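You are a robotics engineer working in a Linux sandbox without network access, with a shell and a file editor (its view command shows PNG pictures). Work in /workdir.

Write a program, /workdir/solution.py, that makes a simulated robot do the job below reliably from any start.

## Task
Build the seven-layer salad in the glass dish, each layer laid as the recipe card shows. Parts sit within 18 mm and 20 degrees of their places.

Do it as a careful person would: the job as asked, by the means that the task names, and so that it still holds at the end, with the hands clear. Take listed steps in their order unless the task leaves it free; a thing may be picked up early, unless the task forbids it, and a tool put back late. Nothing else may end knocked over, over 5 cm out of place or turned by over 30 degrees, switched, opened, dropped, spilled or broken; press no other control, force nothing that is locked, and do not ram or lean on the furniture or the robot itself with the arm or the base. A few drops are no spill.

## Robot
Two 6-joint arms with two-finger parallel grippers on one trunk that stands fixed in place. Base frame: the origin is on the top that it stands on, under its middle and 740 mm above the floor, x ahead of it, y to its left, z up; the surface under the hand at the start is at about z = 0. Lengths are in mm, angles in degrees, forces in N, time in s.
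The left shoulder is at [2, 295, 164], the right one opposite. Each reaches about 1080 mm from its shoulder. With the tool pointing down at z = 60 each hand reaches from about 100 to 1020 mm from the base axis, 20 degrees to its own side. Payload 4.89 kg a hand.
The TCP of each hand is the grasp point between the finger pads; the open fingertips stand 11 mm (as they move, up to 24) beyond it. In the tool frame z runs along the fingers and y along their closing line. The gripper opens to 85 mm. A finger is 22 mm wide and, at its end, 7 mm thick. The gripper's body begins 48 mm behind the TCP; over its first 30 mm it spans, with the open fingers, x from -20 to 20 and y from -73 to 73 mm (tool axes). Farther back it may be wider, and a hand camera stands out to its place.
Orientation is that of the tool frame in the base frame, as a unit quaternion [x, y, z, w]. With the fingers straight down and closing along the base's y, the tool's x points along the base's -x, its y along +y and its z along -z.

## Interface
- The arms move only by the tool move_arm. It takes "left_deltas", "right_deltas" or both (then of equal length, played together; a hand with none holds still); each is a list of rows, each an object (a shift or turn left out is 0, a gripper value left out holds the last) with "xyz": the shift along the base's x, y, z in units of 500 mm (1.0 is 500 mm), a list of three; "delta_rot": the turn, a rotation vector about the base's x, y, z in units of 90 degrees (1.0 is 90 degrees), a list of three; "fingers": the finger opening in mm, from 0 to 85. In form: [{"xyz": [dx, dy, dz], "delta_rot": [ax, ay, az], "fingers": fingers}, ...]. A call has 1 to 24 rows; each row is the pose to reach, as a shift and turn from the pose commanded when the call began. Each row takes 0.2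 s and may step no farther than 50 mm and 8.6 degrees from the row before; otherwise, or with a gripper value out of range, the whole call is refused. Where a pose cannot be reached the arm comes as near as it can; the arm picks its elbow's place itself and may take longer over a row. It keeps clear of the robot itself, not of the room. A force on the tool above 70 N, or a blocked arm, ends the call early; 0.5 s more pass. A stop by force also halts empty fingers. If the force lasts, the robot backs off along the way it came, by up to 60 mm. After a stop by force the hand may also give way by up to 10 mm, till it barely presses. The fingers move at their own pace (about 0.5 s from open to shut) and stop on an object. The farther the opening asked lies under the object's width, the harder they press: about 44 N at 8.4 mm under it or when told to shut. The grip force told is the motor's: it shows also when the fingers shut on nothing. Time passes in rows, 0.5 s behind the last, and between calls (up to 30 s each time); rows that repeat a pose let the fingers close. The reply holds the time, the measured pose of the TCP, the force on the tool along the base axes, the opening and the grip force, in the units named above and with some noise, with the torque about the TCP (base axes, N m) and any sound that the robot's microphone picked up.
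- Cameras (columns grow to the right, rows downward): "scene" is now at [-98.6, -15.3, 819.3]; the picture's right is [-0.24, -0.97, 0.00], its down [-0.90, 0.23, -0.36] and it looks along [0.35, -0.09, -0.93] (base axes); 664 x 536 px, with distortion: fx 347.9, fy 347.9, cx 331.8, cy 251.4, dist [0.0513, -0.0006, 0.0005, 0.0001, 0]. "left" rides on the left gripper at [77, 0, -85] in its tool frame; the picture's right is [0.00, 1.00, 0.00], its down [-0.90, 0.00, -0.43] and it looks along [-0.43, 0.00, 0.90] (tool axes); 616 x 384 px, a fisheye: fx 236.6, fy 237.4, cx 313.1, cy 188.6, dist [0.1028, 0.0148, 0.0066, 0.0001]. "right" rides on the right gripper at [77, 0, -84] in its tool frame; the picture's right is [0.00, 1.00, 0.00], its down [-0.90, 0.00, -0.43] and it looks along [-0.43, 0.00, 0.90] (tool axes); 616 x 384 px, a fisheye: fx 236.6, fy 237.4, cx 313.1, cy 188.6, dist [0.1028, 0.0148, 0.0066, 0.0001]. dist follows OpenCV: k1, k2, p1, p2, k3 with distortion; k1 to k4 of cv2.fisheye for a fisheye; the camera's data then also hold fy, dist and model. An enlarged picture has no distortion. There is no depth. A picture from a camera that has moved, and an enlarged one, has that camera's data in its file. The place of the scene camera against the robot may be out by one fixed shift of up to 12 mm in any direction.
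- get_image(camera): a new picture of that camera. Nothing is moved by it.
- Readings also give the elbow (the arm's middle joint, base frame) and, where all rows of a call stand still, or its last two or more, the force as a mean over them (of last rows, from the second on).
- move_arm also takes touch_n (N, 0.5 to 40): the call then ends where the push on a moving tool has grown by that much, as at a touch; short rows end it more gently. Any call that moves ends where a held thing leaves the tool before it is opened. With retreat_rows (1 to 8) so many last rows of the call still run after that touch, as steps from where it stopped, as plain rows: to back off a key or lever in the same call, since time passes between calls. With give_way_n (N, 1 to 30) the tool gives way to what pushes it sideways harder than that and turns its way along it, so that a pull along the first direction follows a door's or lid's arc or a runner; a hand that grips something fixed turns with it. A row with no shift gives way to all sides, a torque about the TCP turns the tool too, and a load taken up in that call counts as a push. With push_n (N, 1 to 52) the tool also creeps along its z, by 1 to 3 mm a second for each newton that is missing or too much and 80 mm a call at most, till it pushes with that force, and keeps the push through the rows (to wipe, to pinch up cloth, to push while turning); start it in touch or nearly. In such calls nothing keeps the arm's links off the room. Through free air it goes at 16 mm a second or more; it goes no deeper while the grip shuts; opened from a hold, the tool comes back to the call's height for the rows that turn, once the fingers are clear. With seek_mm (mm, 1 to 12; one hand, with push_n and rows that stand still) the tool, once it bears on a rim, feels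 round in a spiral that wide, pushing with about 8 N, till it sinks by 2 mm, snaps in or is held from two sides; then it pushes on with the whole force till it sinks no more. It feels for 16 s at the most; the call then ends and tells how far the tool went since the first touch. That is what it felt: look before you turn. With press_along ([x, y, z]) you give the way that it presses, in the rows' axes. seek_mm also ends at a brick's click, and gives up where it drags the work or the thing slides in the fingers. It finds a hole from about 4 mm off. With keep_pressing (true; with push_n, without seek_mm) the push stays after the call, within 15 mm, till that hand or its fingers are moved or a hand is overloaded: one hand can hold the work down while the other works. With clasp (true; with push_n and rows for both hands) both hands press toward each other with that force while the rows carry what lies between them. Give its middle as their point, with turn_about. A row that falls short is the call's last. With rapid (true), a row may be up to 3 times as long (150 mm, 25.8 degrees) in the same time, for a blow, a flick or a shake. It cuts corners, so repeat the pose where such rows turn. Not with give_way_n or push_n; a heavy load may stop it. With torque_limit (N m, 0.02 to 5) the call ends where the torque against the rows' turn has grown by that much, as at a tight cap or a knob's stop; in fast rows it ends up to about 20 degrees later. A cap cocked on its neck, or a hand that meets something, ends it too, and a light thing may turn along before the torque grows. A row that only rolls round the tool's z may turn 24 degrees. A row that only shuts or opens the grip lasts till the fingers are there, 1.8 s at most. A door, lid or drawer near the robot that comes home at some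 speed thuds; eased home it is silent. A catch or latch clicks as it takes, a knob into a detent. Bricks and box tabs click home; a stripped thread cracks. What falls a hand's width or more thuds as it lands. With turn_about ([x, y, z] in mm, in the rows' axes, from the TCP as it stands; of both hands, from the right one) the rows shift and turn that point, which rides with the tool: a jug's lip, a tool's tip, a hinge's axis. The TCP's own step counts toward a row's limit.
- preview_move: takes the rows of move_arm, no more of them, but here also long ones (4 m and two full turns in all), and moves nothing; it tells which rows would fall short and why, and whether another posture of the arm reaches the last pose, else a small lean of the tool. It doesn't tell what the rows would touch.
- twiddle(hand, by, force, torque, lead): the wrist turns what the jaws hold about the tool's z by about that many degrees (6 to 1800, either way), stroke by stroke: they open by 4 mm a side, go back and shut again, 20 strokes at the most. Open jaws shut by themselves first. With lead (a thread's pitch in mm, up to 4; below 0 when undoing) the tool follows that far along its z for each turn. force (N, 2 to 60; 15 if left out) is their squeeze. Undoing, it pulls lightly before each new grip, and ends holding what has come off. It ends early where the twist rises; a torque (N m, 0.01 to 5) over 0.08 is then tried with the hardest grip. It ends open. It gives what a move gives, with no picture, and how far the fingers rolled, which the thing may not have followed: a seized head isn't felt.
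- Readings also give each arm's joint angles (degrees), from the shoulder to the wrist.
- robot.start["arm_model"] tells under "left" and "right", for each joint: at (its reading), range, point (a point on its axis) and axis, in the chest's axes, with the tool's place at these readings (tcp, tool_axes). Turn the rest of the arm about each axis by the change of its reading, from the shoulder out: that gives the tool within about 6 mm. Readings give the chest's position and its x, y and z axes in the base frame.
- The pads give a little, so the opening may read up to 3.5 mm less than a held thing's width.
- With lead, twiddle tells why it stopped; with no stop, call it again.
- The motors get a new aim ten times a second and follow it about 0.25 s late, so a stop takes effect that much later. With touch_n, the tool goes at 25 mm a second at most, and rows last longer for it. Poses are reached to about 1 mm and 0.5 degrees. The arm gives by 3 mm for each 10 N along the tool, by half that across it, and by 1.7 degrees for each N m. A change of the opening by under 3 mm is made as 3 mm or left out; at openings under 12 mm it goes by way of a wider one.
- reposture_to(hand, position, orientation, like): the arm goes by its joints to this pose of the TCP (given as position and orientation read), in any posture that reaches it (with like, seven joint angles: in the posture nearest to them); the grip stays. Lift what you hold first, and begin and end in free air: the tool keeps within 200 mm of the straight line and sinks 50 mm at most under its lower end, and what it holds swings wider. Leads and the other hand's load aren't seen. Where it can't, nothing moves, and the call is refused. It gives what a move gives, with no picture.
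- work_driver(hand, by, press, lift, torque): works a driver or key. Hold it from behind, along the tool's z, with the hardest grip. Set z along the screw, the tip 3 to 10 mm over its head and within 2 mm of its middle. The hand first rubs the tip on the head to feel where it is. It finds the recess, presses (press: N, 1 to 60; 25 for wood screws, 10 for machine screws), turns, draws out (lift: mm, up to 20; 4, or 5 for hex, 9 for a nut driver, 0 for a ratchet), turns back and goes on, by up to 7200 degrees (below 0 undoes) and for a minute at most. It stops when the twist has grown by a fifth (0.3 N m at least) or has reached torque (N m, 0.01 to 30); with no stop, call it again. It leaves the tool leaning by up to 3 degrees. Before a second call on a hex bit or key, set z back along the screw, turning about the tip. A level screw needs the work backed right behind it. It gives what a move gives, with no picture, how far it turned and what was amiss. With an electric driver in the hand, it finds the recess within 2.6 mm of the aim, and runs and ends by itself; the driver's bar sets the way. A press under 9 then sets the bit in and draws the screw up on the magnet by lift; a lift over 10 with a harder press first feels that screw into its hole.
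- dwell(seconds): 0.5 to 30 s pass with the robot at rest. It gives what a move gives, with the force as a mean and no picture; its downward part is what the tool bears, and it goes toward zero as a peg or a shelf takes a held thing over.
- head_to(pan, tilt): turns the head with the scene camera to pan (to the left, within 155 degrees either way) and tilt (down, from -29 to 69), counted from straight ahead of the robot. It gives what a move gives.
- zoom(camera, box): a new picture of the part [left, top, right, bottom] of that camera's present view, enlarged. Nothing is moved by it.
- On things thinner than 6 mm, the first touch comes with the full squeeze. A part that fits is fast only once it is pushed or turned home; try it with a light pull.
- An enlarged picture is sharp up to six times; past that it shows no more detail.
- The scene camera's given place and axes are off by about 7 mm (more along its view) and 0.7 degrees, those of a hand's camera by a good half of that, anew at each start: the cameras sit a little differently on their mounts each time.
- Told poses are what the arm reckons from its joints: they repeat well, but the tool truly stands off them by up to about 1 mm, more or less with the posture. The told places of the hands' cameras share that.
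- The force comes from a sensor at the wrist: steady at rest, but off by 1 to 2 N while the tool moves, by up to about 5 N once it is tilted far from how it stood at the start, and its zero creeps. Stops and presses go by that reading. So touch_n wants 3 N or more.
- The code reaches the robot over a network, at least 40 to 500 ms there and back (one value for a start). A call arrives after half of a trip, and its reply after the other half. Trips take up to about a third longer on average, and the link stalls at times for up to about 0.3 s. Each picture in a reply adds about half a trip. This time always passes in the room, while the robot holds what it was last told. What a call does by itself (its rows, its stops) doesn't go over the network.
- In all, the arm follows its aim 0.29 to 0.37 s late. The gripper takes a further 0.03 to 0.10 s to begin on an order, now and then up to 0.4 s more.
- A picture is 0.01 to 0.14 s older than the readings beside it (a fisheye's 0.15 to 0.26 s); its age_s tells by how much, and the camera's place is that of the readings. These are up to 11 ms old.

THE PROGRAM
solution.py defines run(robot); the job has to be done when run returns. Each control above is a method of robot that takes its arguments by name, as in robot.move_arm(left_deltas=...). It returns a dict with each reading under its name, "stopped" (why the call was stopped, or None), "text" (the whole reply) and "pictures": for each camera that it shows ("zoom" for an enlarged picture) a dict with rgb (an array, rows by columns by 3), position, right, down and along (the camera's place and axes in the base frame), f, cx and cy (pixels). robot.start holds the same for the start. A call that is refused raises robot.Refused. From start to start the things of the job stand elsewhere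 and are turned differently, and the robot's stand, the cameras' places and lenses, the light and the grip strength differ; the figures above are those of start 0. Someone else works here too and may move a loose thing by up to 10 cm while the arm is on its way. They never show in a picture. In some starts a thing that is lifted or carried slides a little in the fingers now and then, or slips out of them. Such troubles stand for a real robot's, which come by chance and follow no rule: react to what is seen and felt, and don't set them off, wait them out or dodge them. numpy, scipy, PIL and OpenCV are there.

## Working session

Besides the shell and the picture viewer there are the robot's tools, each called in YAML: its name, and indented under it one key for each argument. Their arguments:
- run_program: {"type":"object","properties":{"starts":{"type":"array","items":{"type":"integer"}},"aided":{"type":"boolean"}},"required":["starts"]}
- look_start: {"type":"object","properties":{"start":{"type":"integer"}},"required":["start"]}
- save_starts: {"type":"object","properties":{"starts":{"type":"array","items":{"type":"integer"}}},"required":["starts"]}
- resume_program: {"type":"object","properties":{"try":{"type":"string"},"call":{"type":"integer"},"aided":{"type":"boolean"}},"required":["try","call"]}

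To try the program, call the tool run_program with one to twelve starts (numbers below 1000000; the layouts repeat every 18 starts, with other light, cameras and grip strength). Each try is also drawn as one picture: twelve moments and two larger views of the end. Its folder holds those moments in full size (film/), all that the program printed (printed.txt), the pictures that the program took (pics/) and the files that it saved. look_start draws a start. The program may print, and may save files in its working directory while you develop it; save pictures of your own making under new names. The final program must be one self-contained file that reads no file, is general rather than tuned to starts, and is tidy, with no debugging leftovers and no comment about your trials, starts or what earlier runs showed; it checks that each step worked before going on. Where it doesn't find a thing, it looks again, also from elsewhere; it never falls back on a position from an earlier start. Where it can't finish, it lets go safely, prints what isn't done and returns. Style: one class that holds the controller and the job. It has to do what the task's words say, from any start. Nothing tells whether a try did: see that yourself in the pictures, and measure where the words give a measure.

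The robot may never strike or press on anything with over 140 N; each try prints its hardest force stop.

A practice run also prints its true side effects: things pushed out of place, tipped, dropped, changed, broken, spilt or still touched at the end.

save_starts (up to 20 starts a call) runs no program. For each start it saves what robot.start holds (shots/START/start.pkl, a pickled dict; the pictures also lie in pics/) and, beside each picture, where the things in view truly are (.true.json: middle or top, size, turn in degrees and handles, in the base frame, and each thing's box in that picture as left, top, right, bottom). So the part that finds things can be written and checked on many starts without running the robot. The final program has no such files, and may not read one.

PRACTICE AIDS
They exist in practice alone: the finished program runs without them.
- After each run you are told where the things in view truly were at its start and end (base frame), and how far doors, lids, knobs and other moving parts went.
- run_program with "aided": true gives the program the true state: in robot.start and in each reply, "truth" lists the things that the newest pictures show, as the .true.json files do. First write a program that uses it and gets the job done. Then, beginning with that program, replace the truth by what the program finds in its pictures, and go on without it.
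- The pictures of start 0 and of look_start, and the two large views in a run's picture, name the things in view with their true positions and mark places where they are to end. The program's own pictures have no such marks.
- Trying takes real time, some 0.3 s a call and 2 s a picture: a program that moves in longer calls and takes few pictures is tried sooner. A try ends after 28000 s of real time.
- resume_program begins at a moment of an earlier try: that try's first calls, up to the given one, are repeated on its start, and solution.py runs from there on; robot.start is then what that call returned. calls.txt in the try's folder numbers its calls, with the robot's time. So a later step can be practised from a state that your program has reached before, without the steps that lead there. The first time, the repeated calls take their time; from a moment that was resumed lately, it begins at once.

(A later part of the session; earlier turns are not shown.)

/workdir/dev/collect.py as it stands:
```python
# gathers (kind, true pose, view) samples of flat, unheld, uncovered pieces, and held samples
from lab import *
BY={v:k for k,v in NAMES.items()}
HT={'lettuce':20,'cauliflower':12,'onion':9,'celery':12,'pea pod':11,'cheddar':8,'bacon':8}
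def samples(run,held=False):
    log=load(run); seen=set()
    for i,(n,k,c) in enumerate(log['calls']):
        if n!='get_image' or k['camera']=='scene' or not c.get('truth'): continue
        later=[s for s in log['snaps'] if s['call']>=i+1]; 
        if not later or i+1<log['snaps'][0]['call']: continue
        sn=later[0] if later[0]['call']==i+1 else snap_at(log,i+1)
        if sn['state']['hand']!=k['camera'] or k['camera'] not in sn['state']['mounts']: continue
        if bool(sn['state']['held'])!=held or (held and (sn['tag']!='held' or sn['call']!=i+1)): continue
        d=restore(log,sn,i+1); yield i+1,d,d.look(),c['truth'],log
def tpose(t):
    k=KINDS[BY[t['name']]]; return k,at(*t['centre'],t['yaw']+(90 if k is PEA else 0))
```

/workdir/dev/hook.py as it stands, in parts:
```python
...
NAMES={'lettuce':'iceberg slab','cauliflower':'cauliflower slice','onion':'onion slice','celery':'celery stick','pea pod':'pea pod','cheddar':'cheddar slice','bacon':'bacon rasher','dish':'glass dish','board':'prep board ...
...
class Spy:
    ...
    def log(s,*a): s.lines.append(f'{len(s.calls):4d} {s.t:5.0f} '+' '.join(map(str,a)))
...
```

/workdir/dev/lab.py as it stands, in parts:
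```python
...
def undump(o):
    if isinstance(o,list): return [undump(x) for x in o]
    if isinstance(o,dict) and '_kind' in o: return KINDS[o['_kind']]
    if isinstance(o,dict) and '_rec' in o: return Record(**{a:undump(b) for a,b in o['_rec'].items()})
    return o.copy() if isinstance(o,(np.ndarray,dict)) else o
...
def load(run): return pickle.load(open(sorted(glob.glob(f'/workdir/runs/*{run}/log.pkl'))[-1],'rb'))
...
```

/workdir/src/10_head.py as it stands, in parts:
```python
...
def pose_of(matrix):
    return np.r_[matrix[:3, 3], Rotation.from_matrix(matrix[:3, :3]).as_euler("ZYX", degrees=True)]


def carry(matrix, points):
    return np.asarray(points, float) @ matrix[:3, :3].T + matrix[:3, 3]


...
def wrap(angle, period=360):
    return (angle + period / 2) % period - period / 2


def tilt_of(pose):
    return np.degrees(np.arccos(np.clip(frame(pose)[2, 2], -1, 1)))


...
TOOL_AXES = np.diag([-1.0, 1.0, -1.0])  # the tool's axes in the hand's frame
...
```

```bash
cd /workdir/dev && cat lab.py e_held.py v3.py; ls ../runs; cat ../runs/013_start1013/trace.txt | cut -c1-200 | sed -n 1,200p
```

```text
import sys,glob,pickle,time,os; sys.path.insert(0,'/workdir/dev'); from mont import *
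exec(''.join(open(f).read() for f in sorted(glob.glob('/workdir/src/*.py')))+open('/workdir/dev/hook.py').read())
KINDS={k.name:k for k in (LETTUCE,CAULIFLOWER,ONION,CELERY,PEA,CHEDDAR,BACON,DISH,BOARD,CARD)}
def undump(o):
    if isinstance(o,list): return [undump(x) for x in o]
    if isinstance(o,dict) and '_kind' in o: return KINDS[o['_kind']]
    if isinstance(o,dict) and '_rec' in o: return Record(**{a:undump(b) for a,b in o['_rec'].items()})
    return o.copy() if isinstance(o,(np.ndarray,dict)) else o
class Stub:
    Refused=ValueError
    def __init__(s,log,i): s.log=log; s.i=i; s.start=log['start']; s.truth=log['calls'][i][2].get('truth') or []
    def get_image(s,**k):
        c=dict(s.log['calls'][s.i][2]); c['pictures']={a:{**p,'rgb':cv2.imdecode(p['rgb'],1)} for a,p in c['pictures'].items()}; s.rgb=list(c['pictures'].values())[0]['rgb']; return c
    def preview_move(s,**k): return {'text':'every row is in reach'}
def load(run): return pickle.load(open(sorted(glob.glob(f'/workdir/runs/*{run}/log.pkl'))[-1],'rb'))
def restore(log,snap,call=None,cls=None):
    """controller as at the snapshot; robot.get_image gives the picture of `call` (1-based; default: the snapshot's last call)"""
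    i=(call or snap['call'])-1; d=(cls or SaladMaker)(Stub(log,i))
    for n,k,c in log['calls'][:i+1]:
        if n=='move_arm': d.readings.update(c)
    for a,b in snap['state'].items(): setattr(d,a,undump(b))
    return d
def snap_at(log,call,tag=None): return [s for s in log['snaps'] if s['call']<=call and tag in(None,s['tag'])][-1]
def truth(d,kind,near):
    T=[t for t in d.robot.truth if t['name']==NAMES[kind.name]]
    if not T: return None
    t=min(T,key=lambda t:np.linalg.norm(np.array(t['centre'])-near[:3])); p=at(*t['centre'],t['yaw']+(90 if kind is PEA else 0)); return p
def bright(rgb): return (255*(rgb/255)**.7).astype(np.uint8)
def draw(im,kind,pose,view,col=(255,0,255)):
    e=find_edges(kind,pose,view,3)
    for q,w,sh,m in zip(project(view,carry(frame(pose),e.points))[0],e.weight,e.shown,e.miss):
        if sh: cv2.circle(im,tuple((q*8).astype(int).tolist()),10,col if w>.5 and m<1.6 else (0,120,255),-1,cv2.LINE_AA,3)
    return im
from collect import *
def load_held(runs):
    S=[]
    for run in runs:
        for call,d,v,T,log in samples(run,True):
            k=d.held.kind; pl=snap_at(log,call,'plan')
            first=[s for s in log['snaps'] if s['tag']=='held' and s['call']>pl['call']][0]
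            nominal=undump(first['state']['held']).pose; t=truth(d,k,compose(d.pose(),nominal))
            if t is None: continue
            tp=nominal.copy(); tp[:3]=carry(np.linalg.inv(frame(d.pose())),t[:3]); S.append((run[-4:],call,d,v,tp))
    return S
if __name__=='__main__':
    S=load_held(sys.argv[1:]); R={}
    for run,call,d,v,tp in S:
        row=[]
        for sh in (0,8,-8,18,-18):
            d.held.pose=tp+at(x=sh+.7,y=.4); SaladMaker.track_held(d,copied(v)); row.append(d.held.pose[0]-tp[0])
        R.setdefault(d.held.kind.name,[]).append(row)
        if abs(row[0])>4.5: print('  false',run,call,d.held.kind.name,f'z{d.pose()[2]:.0f}',np.array(row))
    for n,r in R.items(): r=np.abs(r); print(n,len(r),'share >4.5:',((r>4.5).mean(0)*100).round(),'median',np.median(r,axis=0))
from lab import *
run=sys.argv[1]; calls=list(map(int,sys.argv[2:])); log=load(run); ims=[]
for call in calls:
    sn=snap_at(log,call); d=restore(log,sn,call); v=d.look(); im=bright(d.robot.rgb).copy()
    ims.append(im)
mont(ims,3,'/workdir/tmp/a.png',calls)
002_start3
003_start3
004_start17
005_start17
006_start17
007_start3
009_start1008
009_start1009
009_start1010
009_start1011
009_start1012
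009_start1013
010_start1013
011_start1009
011_start1010
011_start1012
011_start1015
012_start1008
012_start1012
012_start1013
012_start1015
013_start1009
013_start1011
013_start1013
013_start1014
  11    14 survey dish81 card79 boar84 boar82 lett96 caul100 caul100 onio100 onio95 cele96 cele95 pea 87 pea 85 pea 84 ched100 baco82 baco74
  24    41 calib left [ 3.1  0.5 -2.8  0.   0.1 -0.2] shift [7.8 0.9] white [  7.2 -22.5   0. ] at [291.4 -60.9  40.   14.6   0.    0. ] ERR [-0.6  0.1  0. ] yaw -0.4 tilt 0/0
  24    41 == lettuce left [437.3 298.8  19.   82.4   0.5  -1. ]
  30    47   inspect True at [438.1 306.5  22.   81.5   0.   -0. ] ERR [-0.9 -0.5  0. ] yaw -0.5 tilt 0/0
  31    47   plan [438.1 306.5  43.3 -98.5   0.    0. ] hold [  -0.     0.   -21.3 -180.     0.     0. ] open 77 0.1s
  36    54   fingers 48.2-> 56.0 17.0 [-0.1, -0.3, -0.6] z 43.9
  39    57   held [  -0.     0.   -21.3 -180.     0.     0. ] sup 0.52 w 56.0 f 16.8  ERR [-0.4 -0.2 -0.1] yaw -0.2 tilt 0/1
  43    61   held [  -0.     0.   -21.3 -180.     0.     0. ] sup 0.81 w 56.0 f 17.1  ERR [-0.6  0.1 -0.4] yaw -0.6 tilt 0/1
  43    61   dish True sup 0.75 at [291.5 -62.2  40.   14.6   0.    0. ] ERR [-0.5 -1.2  0. ] yaw -0.4 tilt 0/0
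  47    66   held [  -0.     0.   -21.3 -180.     0.     0. ] sup 0.84 w 56.0 f 17.1  ERR [-0.4  0.1  0. ] yaw -0.2 tilt 0/1
  49    70   fingers 62.2-> 62.3 0.1 [-0.2, 0.4, -0.3] z 58.4
  54    74   dish True sup 0.93 at [290.8 -62.1  40.   14.6   0.    0. ] ERR [-1.2 -1.1  0. ] yaw -0.4 tilt 0/0
  54    74   STRAY at [291.9 -62.   16.   14.8   0.    0. ] ERR [-0.1 -0.   0. ] yaw 0.8 tilt 0/0
  70    99 calib right [ 2.   0.1 -1.8  0.4  0.2  0.6] shift [7.8 0.9] white [  8.7 -22.7   0. ] at [291.6 -60.9  40.   15.1   0.    0. ] ERR [-0.4  0.1  0. ] yaw 0.1 tilt 0/0
  70    99 == lettuce right [291.9 -62.   16.   14.8   0.    0. ]
  76   105   inspect True at [291.8 -61.4  16.   13.8   0.   -0. ] ERR [-0.2  0.6  0. ] yaw -0.2 tilt 0/0
  76   105   laid [ 0.1 -0.5 -1.2]  ERR [-0.2  0.6  0. ] yaw -0.2 tilt 0/0
  76   105 == cauliflower right [ 244.5   90.4   15.  -103.7    0.3   -0.8]
  82   111   inspect True at [ 241.3   93.7   18.  -103.7    0.    -0. ] ERR [0.3 0.7 0. ] yaw 0.3 tilt 0/0
  83   111   plan [241.3  93.7  35.8  76.3   0.    0. ] hold [   0.     0.   -17.8 -180.     0.     0. ] open 74 0.1s
  88   120   fingers 45.5-> 52.1 13.7 [-0.2, -0.4, 2.8] z 36.8
  91   123   held [   0.     0.   -17.8 -180.     0.     0. ] sup 0.04 w 52.1 f 13.2  ERR [-0.1  0.8  1.5] yaw -0.4 tilt 0/1
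  95   127   held [   0.     0.   -17.8 -180.     0.     0. ] sup 0.30 w 52.1 f 13.0  ERR [-0.7 -0.5  0.7] yaw -0.2 tilt 0/0
  95   127   dish True sup 0.98 at [291.  -60.9  40.   15.    0.    0. ] ERR [-1.   0.1  0. ] yaw 0.0 tilt 0/0
  99   132   held [   0.     0.   -17.8 -180.     0.     0. ] sup 0.00 w 52.1 f 13.4  ERR [-0.8 -0.9  0.4] yaw -0.2 tilt 0/0
 101   136   fingers 59.5-> 59.1 0.1 [0.1, 0.1, 0.2] z 58.8
 106   140   dish True sup 0.99 at [291.2 -60.8  40.   15.1   0.    0. ] ERR [-0.8  0.2  0. ] yaw 0.1 tilt 0/0
 106   140   laid [-36.    0.6  -0.9]  ERR [-0.7  0.5  0. ] yaw 0.2 tilt 0/0
 106   140 == cauliflower right [428.3  69.3  15.   49.9   0.5  -0.4]
 112   148   inspect True at [428.9  73.2  18.   50.3   0.   -0. ] ERR [-0.1  0.2  0. ] yaw 0.3 tilt 0/0
 113   148   plan [428.9  73.2  35.8  50.3   0.    0. ] hold [ -0.    0.  -17.8   0.    0.    0. ] open 74 0.1s
 118   156   fingers 45.5-> 52.1 13.3 [0.3, -0.3, 0.6] z 36.3
 121   159   held [ -0.    0.  -17.8   0.    0.    0. ] sup 0.16 w 52.1 f 13.0  ERR [ 0.9 -0.6 -0.1] yaw 0.2 tilt 0/1
 125   162   held [ -0.    0.  -17.8   0.    0.    0. ] sup 0.23 w 52.1 f 13.2  ERR [ 0.6 -0.2 -0.5] yaw 0.3 tilt 0/0
 125   162   dish True sup 0.97 at [291.5 -60.8  40.   15.2   0.    0. ] ERR [-0.5  0.2  0. ] yaw 0.2 tilt 0/0
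 129   167   held [ -0.    0.  -17.8   0.    0.    0. ] sup 0.33 w 52.1 f 13.1  ERR [ 0.3 -0.5  0.1] yaw 0.4 tilt 0/1
 131   171   fingers 59.5-> 59.8 0.1 [0.4, -0.1, 0.4] z 59.0
 136   175   dish True sup 0.96 at [291.5 -60.8  40.   15.1   0.    0. ] ERR [-0.5  0.2  0. ] yaw 0.1 tilt 0/0
 136   175   laid [-35.8   0.7  -0.6]  ERR [-0.2  0.6  0. ] yaw 0.6 tilt 0/0
 136   175   laid [35.9  0.9 -1.9]  ERR [-0.1  0.4  0. ] yaw -0.7 tilt 0/0
 136   175 == onion right [ 402.1 -238.1   13.5    0.    -0.4   -5.9]
 142   180   inspect True at [ 402.5 -238.9   16.5    0.     0.    -0. ] ERR [ 0.5  0.1 -0.5] yaw 0.0 tilt 0/0
 143   180   plan [ 402.5 -238.9   33.9    0.     0.     0. ] hold [  0.    0.  -17.4   0.    0.    0. ] open 77 0.3s
 148   188   fingers 47.8-> 53.2 11.8 [0.2, -0.7, 0.7] z 34.2
 151   191   held [  0.    0.  -17.4   0.    0.    0. ] sup 0.70 w 53.2 f 11.9  ERR [0.5 0.1 0.6] yaw 0.0 tilt 0/0
 155   194   held [  0.    0.  -17.4   0.    0.    0. ] sup 0.64 w 53.2 f 11.9  ERR [-0.2 -0.3 -0.1] yaw 0.0 tilt 0/1
 155   194   dish True sup 0.96 at [291.8 -61.   40.   15.1   0.    0. ] ERR [-0.2  0.   0. ] yaw 0.1 tilt 0/0
 159   199   held [  0.    0.  -17.4   0.    0.    0. ] sup 0.76 w 53.2 f 11.2  ERR [ 0.3 -0.   0.4] yaw 0.0 tilt 0/1
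 161   203   fingers 61.8-> 62.3 0.0 [0.2, 0.1, 0.1] z 60.4
 166   207   dish True sup 0.95 at [291.8 -61.   40.   15.1   0.    0. ] ERR [-0.2 -0.   0. ] yaw 0.1 tilt 0/0
 166   207   laid [-36.   -0.1   0.3]  ERR [ 0.   0.5 -0.5] yaw 0.0 tilt 0/0
 169   216 == onion left [ 268.5 -276.8   13.5    0.    -2.7   -0.7]
 175   222   inspect True at [ 265.6 -277.1   16.5    0.     0.    -0. ] ERR [ 0.6  0.9 -0.5] yaw -0.0 tilt 0/0
 176   222   plan [ 265.6 -277.1   33.9    0.     0.     0. ] hold [  0.    0.  -17.4   0.    0.    0. ] open 77 0.3s
 181   231   fingers 47.8-> 52.8 9.8 [-0.8, -0.2, 1.7] z 34.0
 184   234   held [  0.    0.  -17.4   0.    0.    0. ] sup 0.56 w 52.8 f 10.1  ERR [0.4 0.  0.4] yaw 0.0 tilt 0/1
 188   236   held [  0.    0.  -17.4   0.    0.    0. ] sup 0.52 w 52.8 f 9.4  ERR [0.3 0.9 0.1] yaw -0.0 tilt 0/1
 188   236   dish True sup 0.94 at [291.5 -60.1  40.   14.6   0.    0. ] ERR [-0.5  0.9  0. ] yaw -0.4 tilt 0/0
 192   242   held [  0.    0.  -17.4   0.    0.    0. ] sup 0.58 w 52.8 f 10.3  ERR [-0.   0.2  0.2] yaw 0.0 tilt 0/1
 194   245   fingers 61.8-> 61.9 0.0 [-0.8, -0.3, -0.8] z 60.6
 199   250   dish True sup 0.94 at [291.4 -60.1  40.   14.6   0.    0. ] ERR [-0.6  0.9  0. ] yaw -0.4 tilt 0/0
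 199   250   laid [-36.    0.2   0.3]  ERR [-0.5  2.  -0.5] yaw -0.0 tilt 0/0
 199   250   laid [35.6  1.2 -0.3]  ERR [-0.4  1.  -0.5] yaw 0.0 tilt 0/0
 199   250 == celery left [266.9 232.4  18.   75.1   0.   -0. ]
 205   255   inspect True at [265.9 233.   18.   74.5   0.   -0. ] ERR [-0.1  4.   0. ] yaw -0.5 tilt 0/0
 206   255   plan [265.9 233.   39.4  74.5   0.    0. ] hold [  0.   -0.  -21.4   0.    0.    0. ] open 40 0.1s
 211   264   fingers 11.5-> 19.2 17.2 [-0.7, -1.0, -0.6] z 39.1
 214   267   held [ -3.5   0.8 -21.4   0.   -3.4   0. ] sup 0.78 w 19.2 f 17.1  ERR [-0.2  0.9  0.2] yaw -0.5 tilt 3/1
 218   270   held [ -3.5   0.8 -21.4   0.   -3.4   0. ] sup 0.82 w 19.2 f 17.1  ERR [0.1 0.9 0.2] yaw -0.4 tilt 0/4
 218   270   dish True sup 0.90 at [292.1 -59.9  40.   14.6   0.    0. ] ERR [0.1 1.1 0. ] yaw -0.4 tilt 0/0
 222   275   held [ -3.5   0.8 -21.4   0.   -3.4   0. ] sup 0.86 w 19.2 f 17.2  ERR [0.3 0.7 0.1] yaw -0.3 tilt 0/4
 224   278   fingers 25.5-> 25.2 0.1 [-0.4, -0.4, -0.8] z 75.6
 229   283   dish True sup 0.90 at [291.6 -59.9  40.   14.6   0.    0. ] ERR [-0.4  1.1  0. ] yaw -0.4 tilt 0/0
 229   283   laid [ -0.9 -17.4  -1.2]  ERR [-0.9  1.   0. ] yaw -0.6 tilt 0/0
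 229   283 == celery left [351.4 118.8  18.   86.    0.   -0. ]
 235   288   inspect True at [350.1 119.1  18.   85.2   0.   -0. ] ERR [-0.9  1.1  0. ] yaw -0.8 tilt 0/0
 236   288   plan [350.1 119.1  39.4  85.2   0.    0. ] hold [  0.    0.  -21.4   0.    0.    0. ] open 40 0.2s
 241   296   fingers 11.5-> 18.9 16.7 [-0.4, 0.4, 2.4] z 40.0
 244   298   held [  0.    0.  -21.4   0.    0.    0. ] sup 0.73 w 18.9 f 17.0  ERR [-0.6  0.8  1. ] yaw -0.8 tilt 0/0
 248   302   held [ 15.   -0.6 -21.4   0.    5.4   0. ] sup 0.81 w 18.9 f 17.4  ERR [15.2  3.5  1.3] yaw -0.3 tilt 5/1
 248   302   dish True sup 0.90 at [291.3 -60.   40.   14.7   0.    0. ] ERR [-0.7  1.   0. ] yaw -0.3 tilt 0/0
 252   306   held [  0.4   0.2 -21.4   0.   -3.    0. ] sup 0.87 w 18.9 f 17.1  ERR [0.4 0.3 0.6] yaw -0.2 tilt 9/6
 256   310   held [ 17.3  -0.7 -21.4   0.    7.1   0. ] sup 0.77 w 18.9 f 16.6  ERR [17.8  4.5  0.1] yaw -0.2 tilt 10/3
 256   310   dish True sup 0.91 at [291.7 -60.3  40.   14.6   0.    0. ] ERR [-0.3  0.7  0. ] yaw -0.4 tilt 0/0
 260   314   held [  7.4   0.1 -21.6   0.    0.4   0. ] sup 0.80 w 18.5 f 16.5  ERR [7.9 2.6 1.1] yaw -0.1 tilt 6/7
 264   318   held [ 18.7  -1.2 -21.6   0.    7.6   0. ] sup 0.83 w 18.5 f 16.8  ERR [19.5  3.7  1.4] yaw 0.3 tilt 7/1
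 264   318   dish True sup 0.89 at [291.7 -60.3  40.   14.7   0.    0. ] ERR [-0.3  0.7  0. ] yaw -0.3 tilt 0/0
 268   322   held [  0.4   0.2 -21.7   0.    1.5   0. ] sup 0.85 w 18.5 f 16.8  ERR [0.8 0.7 0.1] yaw -0.1 tilt 6/8
 269   324   SETBACK RuntimeError('the celery does not go down into the dish')
 274   334   fingers 25.5-> 25.5 0.0 [-0.7, 0.7, -1.2] z 40.7
 280   349 == celery right [350.1 119.8  18.   85.    0.    0. ]
 286   354   inspect True at [350.6 119.1  18.   85.    0.   -0. ] ERR [0.6 0.1 0. ] yaw -0.0 tilt 0/0
 287   354   plan [350.6 119.1  39.4  85.    0.    0. ] hold [ -0.    0.  -21.4   0.    0.    0. ] open 40 0.1s
 292   362   fingers 11.5-> 19.6 19.6 [0.8, 0.0, 0.5] z 39.4
 293   364     SLIDE celery stick [ -1.1   0.6 -21.1] -> [   3.1    1.7 -117.2] tilt 0 w 9.4 tcp [350.4 119.4 135.2]
 294   364     move: stopped in row 4 (right hand): the held thing left the tool; the commanded pose is now the measured one [] {'left_contact_force': [-0.1, -0.5, -1.1], 'right_contact_force': [0.4, 
 295   365   SETBACK RuntimeError('the celery slipped out')
 295   365 == celery right [350.4 119.5  18.   85.1   0.    0. ]
 301   369   inspect True at [349.1 123.4  18.   90.3   0.   -0. ] ERR [0.1 0.4 0. ] yaw -0.7 tilt 0/0
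 302   369   plan [349.1 123.4  39.4  90.3   0.    0. ] hold [  0.    0.  -21.4   0.    0.    0. ] open 40 0.1s
 307   377   fingers 11.5-> 19.6 19.7 [0.0, -0.4, 0.4] z 39.4
 310   380   held [  0.    0.  -21.4   0.    0.    0. ] sup 0.73 w 19.6 f 18.9  ERR [ 0.  -0.4  0.3] yaw 0.2 tilt 0/1
 314   383   held [ 17.8  -0.4 -21.5   0.    5.3   0. ] sup 0.80 w 19.6 f 19.3  ERR [18.   4.4 -0.1] yaw 0.0 tilt 5/0
 314   383   dish True sup 0.92 at [291.8 -60.7  40.   15.1   0.    0. ] ERR [-0.2  0.3  0. ] yaw 0.1 tilt 0/0
 318   388   held [  1.8  -0.  -21.6   0.   -3.3   0. ] sup 0.92 w 19.6 f 19.6  ERR [2.8 0.2 0.2] yaw -0.0 tilt 9/6
 322   391   held [  1.8  -0.  -21.6   0.   -3.3   0. ] sup 0.76 w 19.6 f 19.3  ERR [ 1.8  0.5 -0.5] yaw 0.2 tilt 0/3
 322   391   dish True sup 0.93 at [292.  -60.7  40.   15.2   0.    0. ] ERR [-0.   0.3  0. ] yaw 0.2 tilt 0/0
 326   396   held [  1.8  -0.  -21.6   0.   -3.3   0. ] sup 0.93 w 19.6 f 20.0  ERR [ 2.5  0.7 -0.2] yaw 0.1 tilt 0/3
 328   399   fingers 25.5-> 25.5 0.0 [0.5, 0.0, 0.9] z 75.2
 333   403   dish True sup 0.93 at [292.1 -61.   40.   15.1   0.    0. ] ERR [ 0.1 -0.   0. ] yaw 0.1 tilt 0/0
 333   403   laid [ -0.4 -17.3  -1.1]  ERR [0.1 0.2 0. ] yaw 0.0 tilt 0/0
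 333   403   laid [-2.2 18.2  0.5]  ERR [ 0.2 -0.1  0. ] yaw -0.4 tilt 0/0
 333   403 == pea pod right [ 416.5 -375.6   14.5  -74.8    1.8    0. ]
 339   409   inspect True at [ 415.7 -376.3   17.5  -75.7    0.    -0. ] ERR [-0.3  1.7 -0.5] yaw -0.7 tilt 0/0
 340   409   plan [ 415.7 -376.3   38.5  104.3    0.     0. ] hold [   0.   -0.  -21. -180.    0.    0.] open 35 0.2s
 345   418   fingers 6.0-> 15.0 19.9 [-0.2, -0.5, 0.9] z 38.4
 348   420   held [   0.   -0.  -21. -180.    0.    0.] sup 0.59 w 15.0 f 19.7  ERR [-0.2  1.6  0.2] yaw -0.6 tilt 0/0
 352   424   held [   0.   -0.  -21. -180.    0.    0.] sup 0.57 w 15.0 f 19.3  ERR [-0.2  1.4  0. ] yaw -0.0 tilt 0/0
 352   424   dish True sup 0.93 at [291.5 -60.6  40.   15.    0.    0. ] ERR [-0.5  0.4  0. ] yaw 0.0 tilt 0/0
 356   428   held [   0.   -0.  -21. -180.    0.    0.] sup 0.60 w 15.0 f 19.3  ERR [-0.1  1.4  0.1] yaw -0.1 tilt 0/0
 358   432   fingers 20.0-> 19.9 0.0 [0.5, -0.4, 0.5] z 86.5
 363   436   dish True sup 0.95 at [291.4 -60.7  40.   15.2   0.    0. ] ERR [-0.6  0.3  0. ] yaw 0.2 tilt 0/0
 363   436   laid [-42.   -1.6 -89.7]  ERR [ 0.3 -0.2  0.5] yaw -0.5 tilt 0/0
 367   447 == pea pod left [ 256.  -344.6   17.5  -12.5    0.    -0. ]
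 373   452   inspect True at [ 257.6 -344.5   17.5  -12.2    0.    -0. ] ERR [ 1.6  0.5 -0.5] yaw -0.2 tilt 0/0
 374   452   plan [ 257.6 -344.5   38.5  -12.2    0.     0. ] hold [  0.  -0. -21.  -0.   0.   0.] open 35 0.2s
 379   461   fingers 6.0-> 15.0 18.5 [-0.6, 0.4, -1.2] z 38.4
 382   464   held [  0.  -0. -21.  -0.   0.   0.] sup 0.59 w 15.0 f 18.7  ERR [ 2.3  0.3 -0.1] yaw -0.4 tilt 0/0
 386   467   held [  0.  -0. -21.  -0.   0.   0.] sup 0.50 w 15.0 f 18.7  ERR [-0.  -1.8  0.2] yaw 0.3 tilt 0/0
 386   467   dish True sup 1.00 at [291.7 -61.8  40.   14.5   0.    0. ] ERR [-0.3 -0.8  0. ] yaw -0.5 tilt 0/0
 390   471   held [  0.  -0. -21.  -0.   0.   0.] sup 0.00 w 15.0 f 18.5  ERR [ 0.5 -1.2  0.3] yaw 0.2 tilt 0/0
 392   475   fingers 20.0-> 20.3 0.0 [-0.1, 0.0, -1.0] z 86.7
 397   479   dish True sup 0.99 at [292.2 -61.1  40.   14.7   0.    0. ] ERR [ 0.2 -0.1  0. ] yaw -0.3 tilt 0/0
 397   479   laid [-42.1  -0.4 -90.3]  ERR [0.6 0.8 0.5] yaw -1.6 tilt 0/0
 397   479   laid [ 41.6   0.4 -90. ]  ERR [ 0.3 -0.1  0.5] yaw -0.3 tilt 0/0
 401   489 == pea pod right [ 265.2 -481.5   14.5   82.4   -0.3    0. ]
 407   496   inspect True at [ 262.3 -482.8   17.5   81.9    0.    -0. ] ERR [ 0.3  0.2 -0.5] yaw -0.1 tilt 0/0
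 408   496     preview: right hand would fall short: row 1, 2, 3, 4, 5, 6, 7, 8 (row 1: the arm would meet the robot's body; short by 24.0 mm and 14.0 degrees; another postur
 409   496     preview: right hand would fall short: row 2, 3, 4, 5, 6, 7, 8, 9, 10 (row 2: the arm would meet the robot's body; short by 20.0 mm and 13.0 degrees; another po
 410   496     preview: right hand would fall short: row 5, 6, 7, 8, 9, 10 (row 5: the arm would meet the robot's body; short by 233.0 mm and 0.0 degrees; another posture of 
 411   496     preview: right hand would fall short: row 1, 2, 3, 4, 5, 6 (row 1: the arm would meet the robot's body; short by 24.0 mm and 14.0 degrees; another posture of t
 412   496     preview: right hand would fall short: row 2, 3, 4, 5, 6, 7, 8 (row 2: the arm would meet the robot's body; short by 20.0 mm and 13.0 degrees; another posture o
 413   496     preview: right hand would fall short: row 5, 6, 7, 8, 9 (row 5: the arm would meet the robot's body; short by 233.0 mm and 0.0 degrees; another posture of the 
 414   496     preview: right hand would fall short: row 3, 5, 6 (row 3: the arm would meet the robot's body; short by 8.0 mm and 0.0 degrees; another posture of the arm reac
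 415   496     preview: right hand would fall short: row 5, 7, 8 (row 5: the arm would meet the robot's body; short by 8.0 mm and 0.0 degrees; another posture of the arm reac
 416   496     preview: right hand would fall short: row 5, 6, 7, 8, 9 (row 5: the arm would meet the robot's body; short by 235.0 mm and 0.0 degrees; another posture of the 
 417   496     preview: right hand would fall short: row 3 (row 3: the arm would meet the robot's body; short by 8.0 mm and 0.0 degrees; another posture of the arm reaches th
 418   496     preview: right hand would fall short: row 5 (row 5: the arm would meet the robot's body; short by 8.0 mm and 0.0 degrees; another posture of the arm reaches th
 419   496     preview: right hand would fall short: row 5, 6, 7, 8, 9, 10 (row 5: the arm would meet the robot's body; short by 235.0 mm and 0.0 degrees; another posture of 
 420   496     preview: right hand would fall short: row 1, 2, 3, 4, 5, 6, 7, 8 (row 1: the arm would meet the robot's body; short by 36.0 mm and 20.0 degrees; another postur
 421   496     preview: right hand would fall short: row 2, 3, 4, 5, 6, 7, 8, 9, 10 (row 2: the arm would meet the robot's body; short by 31.0 mm and 19.0 degrees; another po
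 422   496     preview: right hand would fall short: row 5, 6, 7, 8, 9, 10, 11, 12, 13 (row 5: the arm would meet the robot's body; short by 16.0 mm and 0.0 degrees; another 
 423   496     preview: right hand would fall short: row 1, 2, 3, 4, 5, 6 (row 1: the arm would meet the robot's body; short by 36.0 mm and 20.0 degrees; another posture of t
 424   496     preview: right hand would fall short: row 2, 3, 4, 5, 6, 7, 8 (row 2: the arm would meet the robot's body; short by 31.0 mm and 19.0 degrees; another posture o
 425   496     preview: right hand would fall short: row 5, 6, 7, 8, 9, 10 (row 5: the arm would meet the robot's body; short by 16.0 mm and 0.0 degrees; another posture of t
 426   496     preview: right hand would fall short: row 4, 5, 6 (row 4: the arm would meet the robot's body; short by 19.0 mm and 0.0 degrees; another posture of the arm rea
 427   496     preview: right hand would fall short: row 6, 7, 8 (row 6: the arm would meet the robot's body; short by 19.0 mm and 0.0 degrees; another posture of the arm rea
 428   496     preview: right hand would fall short: row 5, 6, 7, 8, 9, 10 (row 5: the arm would meet the robot's body; short by 18.0 mm and 0.0 degrees; another posture of t
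 429   496     preview: right hand would fall short: row 4, 5 (row 4: the arm would meet the robot's body; short by 19.0 mm and 0.0 degrees; another posture of the arm reache
 430   496     preview: right hand would fall short: row 6, 7 (row 6: the arm would meet the robot's body; short by 19.0 mm and 0.0 degrees; another posture of the arm reache
 431   496     preview: right hand would fall short: row 5, 6, 7, 8, 9, 10, 11, 12 (row 5: the arm would meet the robot's body; short by 18.0 mm and 0.0 degrees; another post
 432   496   plan [ 261.3 -482.6   33.6   -8.1   12.    -0. ] hold [  4.4   0.  -15.5  90.    0.  -12. ] open 85 0.8s
 437   508   fingers 60.1-> 65.1 10.7 [1.8, 1.2, 8.0] z 35.7
 438   510     move: stopped in row 3 (right hand): the held thing left the tool; the commanded pose is now the measured one [] {'left_contact_force': [-0.5, -0.3, -1.0], 'right_contact_force': [0.5, 
 439   511   SETBACK RuntimeError('the pea pod slipped out')
 444   523 == pea pod left [ 261.8 -482.8   17.5   81.6    0.     0. ]
 450   532   inspect True at [ 260.3 -486.7   17.5   79.6    0.    -0. ] ERR [-0.7  0.3 -0.5] yaw -0.4 tilt 0/0
 451   532   plan [ 260.3 -486.3   40.5   79.6   12.    -0. ] hold [  4.4   0.  -22.5  -0.  -12.    0. ] open 35 0.2s
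 456   540   fingers 6.0-> 15.0 20.0 [-0.1, 0.6, -1.4] z 40.7
 459   543   held [  4.4   0.  -22.5  -0.  -12.    0. ] sup 0.69 w 15.0 f 20.4  ERR [ 0.5  0.4 -0.1] yaw -0.6 tilt 1/1
 463   546   held [  4.4   0.  -22.5  -0.  -12.    0. ] sup 0.60 w 15.0 f 19.9  ERR [-0.2  0.9 -0.2] yaw -0.4 tilt 0/0
 463   546   dish True sup 0.96 at [290.3 -60.6  40.   14.5   0.    0. ] ERR [-1.7  0.4  0. ] yaw -0.5 tilt 0/0
 467   550   held [  4.4   0.  -22.5  -0.  -12.    0. ] sup 0.73 w 15.0 f 20.2  ERR [-0.3  0.3 -0.1] yaw -0.5 tilt 0/0
 469   554   fingers 20.0-> 19.9 0.0 [-0.3, -0.1, -0.7] z 88.7
 474   558   dish True sup 0.96 at [290.3 -60.3  40.   14.6   0.    0. ] ERR [-1.7  0.7  0. ] yaw -0.4 tilt 0/0
 474   558   laid [-42.   -2.  -89.7]  ERR [-0.8  0.2  0.5] yaw -1.1 tilt 0/0
 474   558   laid [ 42.2  -0.3 -91. ]  ERR [-0.8  0.   0.5] yaw -1.4 tilt 0/0
 474   558   laid [-1.1  1.  90.5]  ERR [-1.1  1.4  0.5] yaw 0.1 tilt 0/0
 478   572 == cheddar right [ 417.1 -490.    16.   -35.3    0.    -0. ]
 484   577   inspect True at [ 418.6 -490.9   16.   -35.7    0.    -0. ] ERR [-0.4  0.1  0. ] yaw -0.7 tilt 0/0
 485   577   plan [ 418.6 -490.9   34.   -35.7    0.     0. ] hold [  0.  -0. -18.  -0.   0.   0.] open 76 0.1s
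 490   585   fingers 50.3-> 51.1 1.9 [0.2, -0.8, 3.1] z 34.4
 493   588   held [  0.  -0. -18.  -0.   0.   0.] sup 0.22 w 51.1 f 1.7  ERR [-0.4 -0.2 -0. ] yaw 0.3 tilt 0/0
 497   592   held [  0.  -0. -18.  -0.   0.   0.] sup 0.27 w 51.1 f 2.0  ERR [-0.2  0.1  0.2] yaw -0.4 tilt 0/0
 497   592   dish True sup 0.78 at [292.1 -60.5  40.   15.5   0.    0. ] ERR [0.1 0.5 0. ] yaw 0.5 tilt 0/0
 501   595   held [  0.  -0. -18.  -0.   0.   0.] sup 0.33 w 51.1 f 1.3  ERR [ 0.4 -0.5  0.1] yaw -0.3 tilt 0/0
 503   599   fingers 61.0-> 60.9 0.0 [0.8, -0.4, 0.8] z 93.6
 508   603   dish True sup 0.96 at [291.5 -61.   40.   15.1   0.    0. ] ERR [-0.5 -0.   0. ] yaw 0.1 tilt 0/0
 508   603   laid [-0.3  0.7  0.5]  ERR [-0.  -0.4  0. ] yaw -0.3 tilt 0/0
 508   603 == bacon right [ 53.6 243.7  13.  -54.1  -5.2   1.5]
 514   609   inspect True at [ 50.  249.9   4.  -52.4   0.   -0. ] ERR [ 1.  -0.1  0. ] yaw -0.4 tilt 0/0
 515   609   plan [ 50.  249.9  25.9 -52.4   0.    0. ] hold [  0.   -0.  -21.9   0.    0.    0. ] open 40 0.2s
 520   617   fingers 11.5-> 19.6 21.8 [0.3, -0.8, 0.8] z 26.1
 523   620   held [  0.   -0.  -21.9   0.    0.    0. ] sup 0.61 w 19.6 f 21.9  ERR [ 1.6 -0.6  0.7] yaw -0.3 tilt 0/0
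 527   624   held [  0.   -0.  -21.9   0.    0.    0. ] sup 0.57 w 19.6 f 22.0  ERR [ 1.6 -0.3  0.1] yaw 0.2 tilt 0/1
 527   624   dish True sup 0.93 at [291.6 -60.4  40.   15.1   0.    0. ] ERR [-0.4  0.6  0. ] yaw 0.1 tilt 0/0
 531   627   held [  0.   -0.  -21.9   0.    0.    0. ] sup 0.63 w 19.6 f 21.8  ERR [ 1.1  0.3 -0.6] yaw 0.2 tilt 0/1
 533   631   fingers 25.5-> 25.5 0.1 [0.4, -0.9, 0.8] z 104.9
 538   635   dish True sup 0.93 at [291.5 -60.7  40.   15.1   0.    0. ] ERR [-0.5  0.3  0. ] yaw 0.1 tilt 0/0
 538   635   laid [ -0.4 -17.2   0.1]  ERR [0.7 0.6 0. ] yaw 0.2 tilt 0/0
```

```bash
cd /workdir/dev && cat collect.py && python3 v3.py 013_start1013 244 248 252 264 314 318
```

```text
# gathers (kind, true pose, view) samples of flat, unheld, uncovered pieces, and held samples
from lab import *
BY={v:k for k,v in NAMES.items()}
HT={'lettuce':20,'cauliflower':12,'onion':9,'celery':12,'pea pod':11,'cheddar':8,'bacon':8}
def samples(run,held=False):
    log=load(run); seen=set()
    for i,(n,k,c) in enumerate(log['calls']):
        if n!='get_image' or k['camera']=='scene' or not c.get('truth'): continue
        later=[s for s in log['snaps'] if s['call']>=i+1]; 
        if not later or i+1<log['snaps'][0]['call']: continue
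        sn=later[0] if later[0]['call']==i+1 else snap_at(log,i+1)
        if sn['state']['hand']!=k['camera'] or k['camera'] not in sn['state']['mounts']: continue
        if bool(sn['state']['held'])!=held or (held and (sn['tag']!='held' or sn['call']!=i+1)): continue
        d=restore(log,sn,i+1); yield i+1,d,d.look(),c['truth'],log
def tpose(t):
    k=KINDS[BY[t['name']]]; return k,at(*t['centre'],t['yaw']+(90 if k is PEA else 0))
```

View /workdir/tmp/a.png

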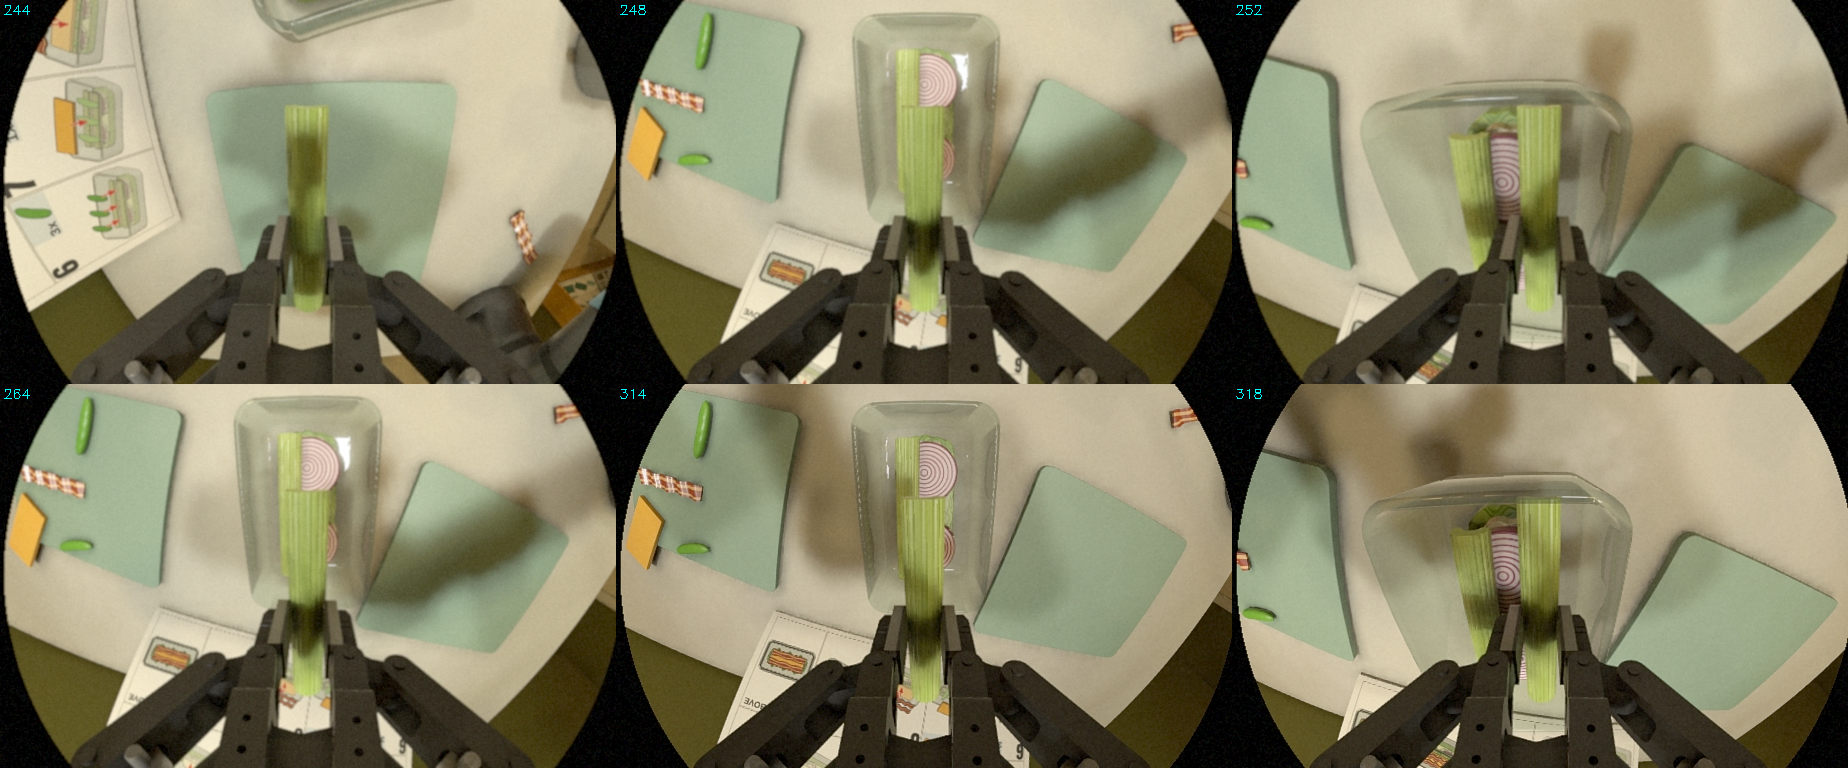

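```bash
cd /workdir && grep -H SLIDE runs/*/trace.txt | cut -c1-200; echo; for r in runs/01[123]*; do echo $r; grep "held \[" $r/trace.txt | awk '{print}' | sed 's/.*ERR \[//; s/\].*yaw/ /' | awk '{ if (sqrt($1*$1+$2*$2)>3.5) print "   ",$0}'; done
```

```text
runs/011_start1015/trace.txt: 247   363     SLIDE celery stick [  0.6   0.2 -21.3] -> [ -46.6   31.6 -135. ] tilt 0 w 10.8 tcp [322.4 150.7 152.9]
runs/013_start1013/trace.txt: 293   364     SLIDE celery stick [ -1.1   0.6 -21.1] -> [   3.1    1.7 -117.2] tilt 0 w 9.4 tcp [350.4 119.4 135.2]

runs/011_start1009
    10.6 -6.6  0.2  -0.1 tilt 2/0
runs/011_start1010
runs/011_start1012
     6.7  0.9 -0.2  -0.6 tilt 5/0
runs/011_start1015
runs/012_start1008
runs/012_start1012
runs/012_start1013
runs/012_start1015
runs/013_start1009
runs/013_start1011
runs/013_start1013
    15.2  3.5  1.3  -0.3 tilt 5/1
    17.8  4.5  0.1  -0.2 tilt 10/3
    7.9 2.6 1.1  -0.1 tilt 6/7
    19.5  3.7  1.4  0.3 tilt 7/1
    18.   4.4 -0.1  0.0 tilt 5/0
runs/013_start1014grep: runs/012_start1008/trace.txt: No such file or directory
grep: runs/012_start1012/trace.txt: No such file or directory
grep: runs/012_start1013/trace.txt: No such file or directory
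grep: runs/012_start1015/trace.txt: No such file or directory
```

```bash
cd /workdir/dev && cat > e_slide.py <<'EOF'
from lab import *
for run in sys.argv[1:]:
    try: log=load(run)
    except Exception as e: continue
    calls=log['calls']; S=log['snaps']
    for a,s in enumerate(S):
        if s['tag']!='plan': continue
        nxt=[t for t in S[a+1:] if t['tag'] in('letgo','inspect')]
        if not nxt: continue
        h=s['state']['hand']; kind=undump(s['piece']).kind; seq=[]
        for i in range(s['call'],nxt[0]['call']):
            n,k,c=calls[i]
            if n!='move_arm' or not c.get('truth') or c[h+'_finger_force']<0.8: continue
            M=np.eye(4); M[:3,:3]=Rotation.from_quat(c[h+'_orientation']).as_matrix()@TOOL_AXES; M[:3,3]=c[h+'_position']
            T=[t for t in c['truth'] if t['name']==NAMES[kind.name]]
            if not T: continue
            t=min(T,key=lambda t:np.linalg.norm(t['centre']-M[:3,3])); seq.append(np.r_[carry(np.linalg.inv(M),t['centre']),wrap(t['yaw']-pose_of(M)[3],90),t['tilt']-tilt_of(pose_of(M))])
        if len(seq)>2:
            seq=np.array(seq); r=np.ptp(seq,axis=0)
            if r[:3].max()>2.2 or r[3]>2.5 or r[4]>4: print(run,s['call'],kind.name,r)
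EOF
python3 e_slide.py $(ls ../runs | grep "^009\|^01")
```

```text
Traceback (most recent call last):
  File "/workdir/dev/e_slide.py", line 5, in <module>
    calls=log['calls']; S=log['snaps']
          ~~~^^^^^^^^^
TypeError: list indices must be integers or slices, not str
```

```bash
cd /workdir/dev && python3 e_slide.py $(ls ../runs | grep "^01[1-9]")
```

```text
011_start1012 383 pea pod [ 0.5  0.5  0.6  0.4 48.3]
013_start1009 168 onion [0.9 0.6 0.8 0.6 4.1]
013_start1011 30 lettuce [0.6 0.6 0.8 0.8 5.6]
013_start1011 153 onion [ 0.9  0.5  1.   0.8 23. ]
```

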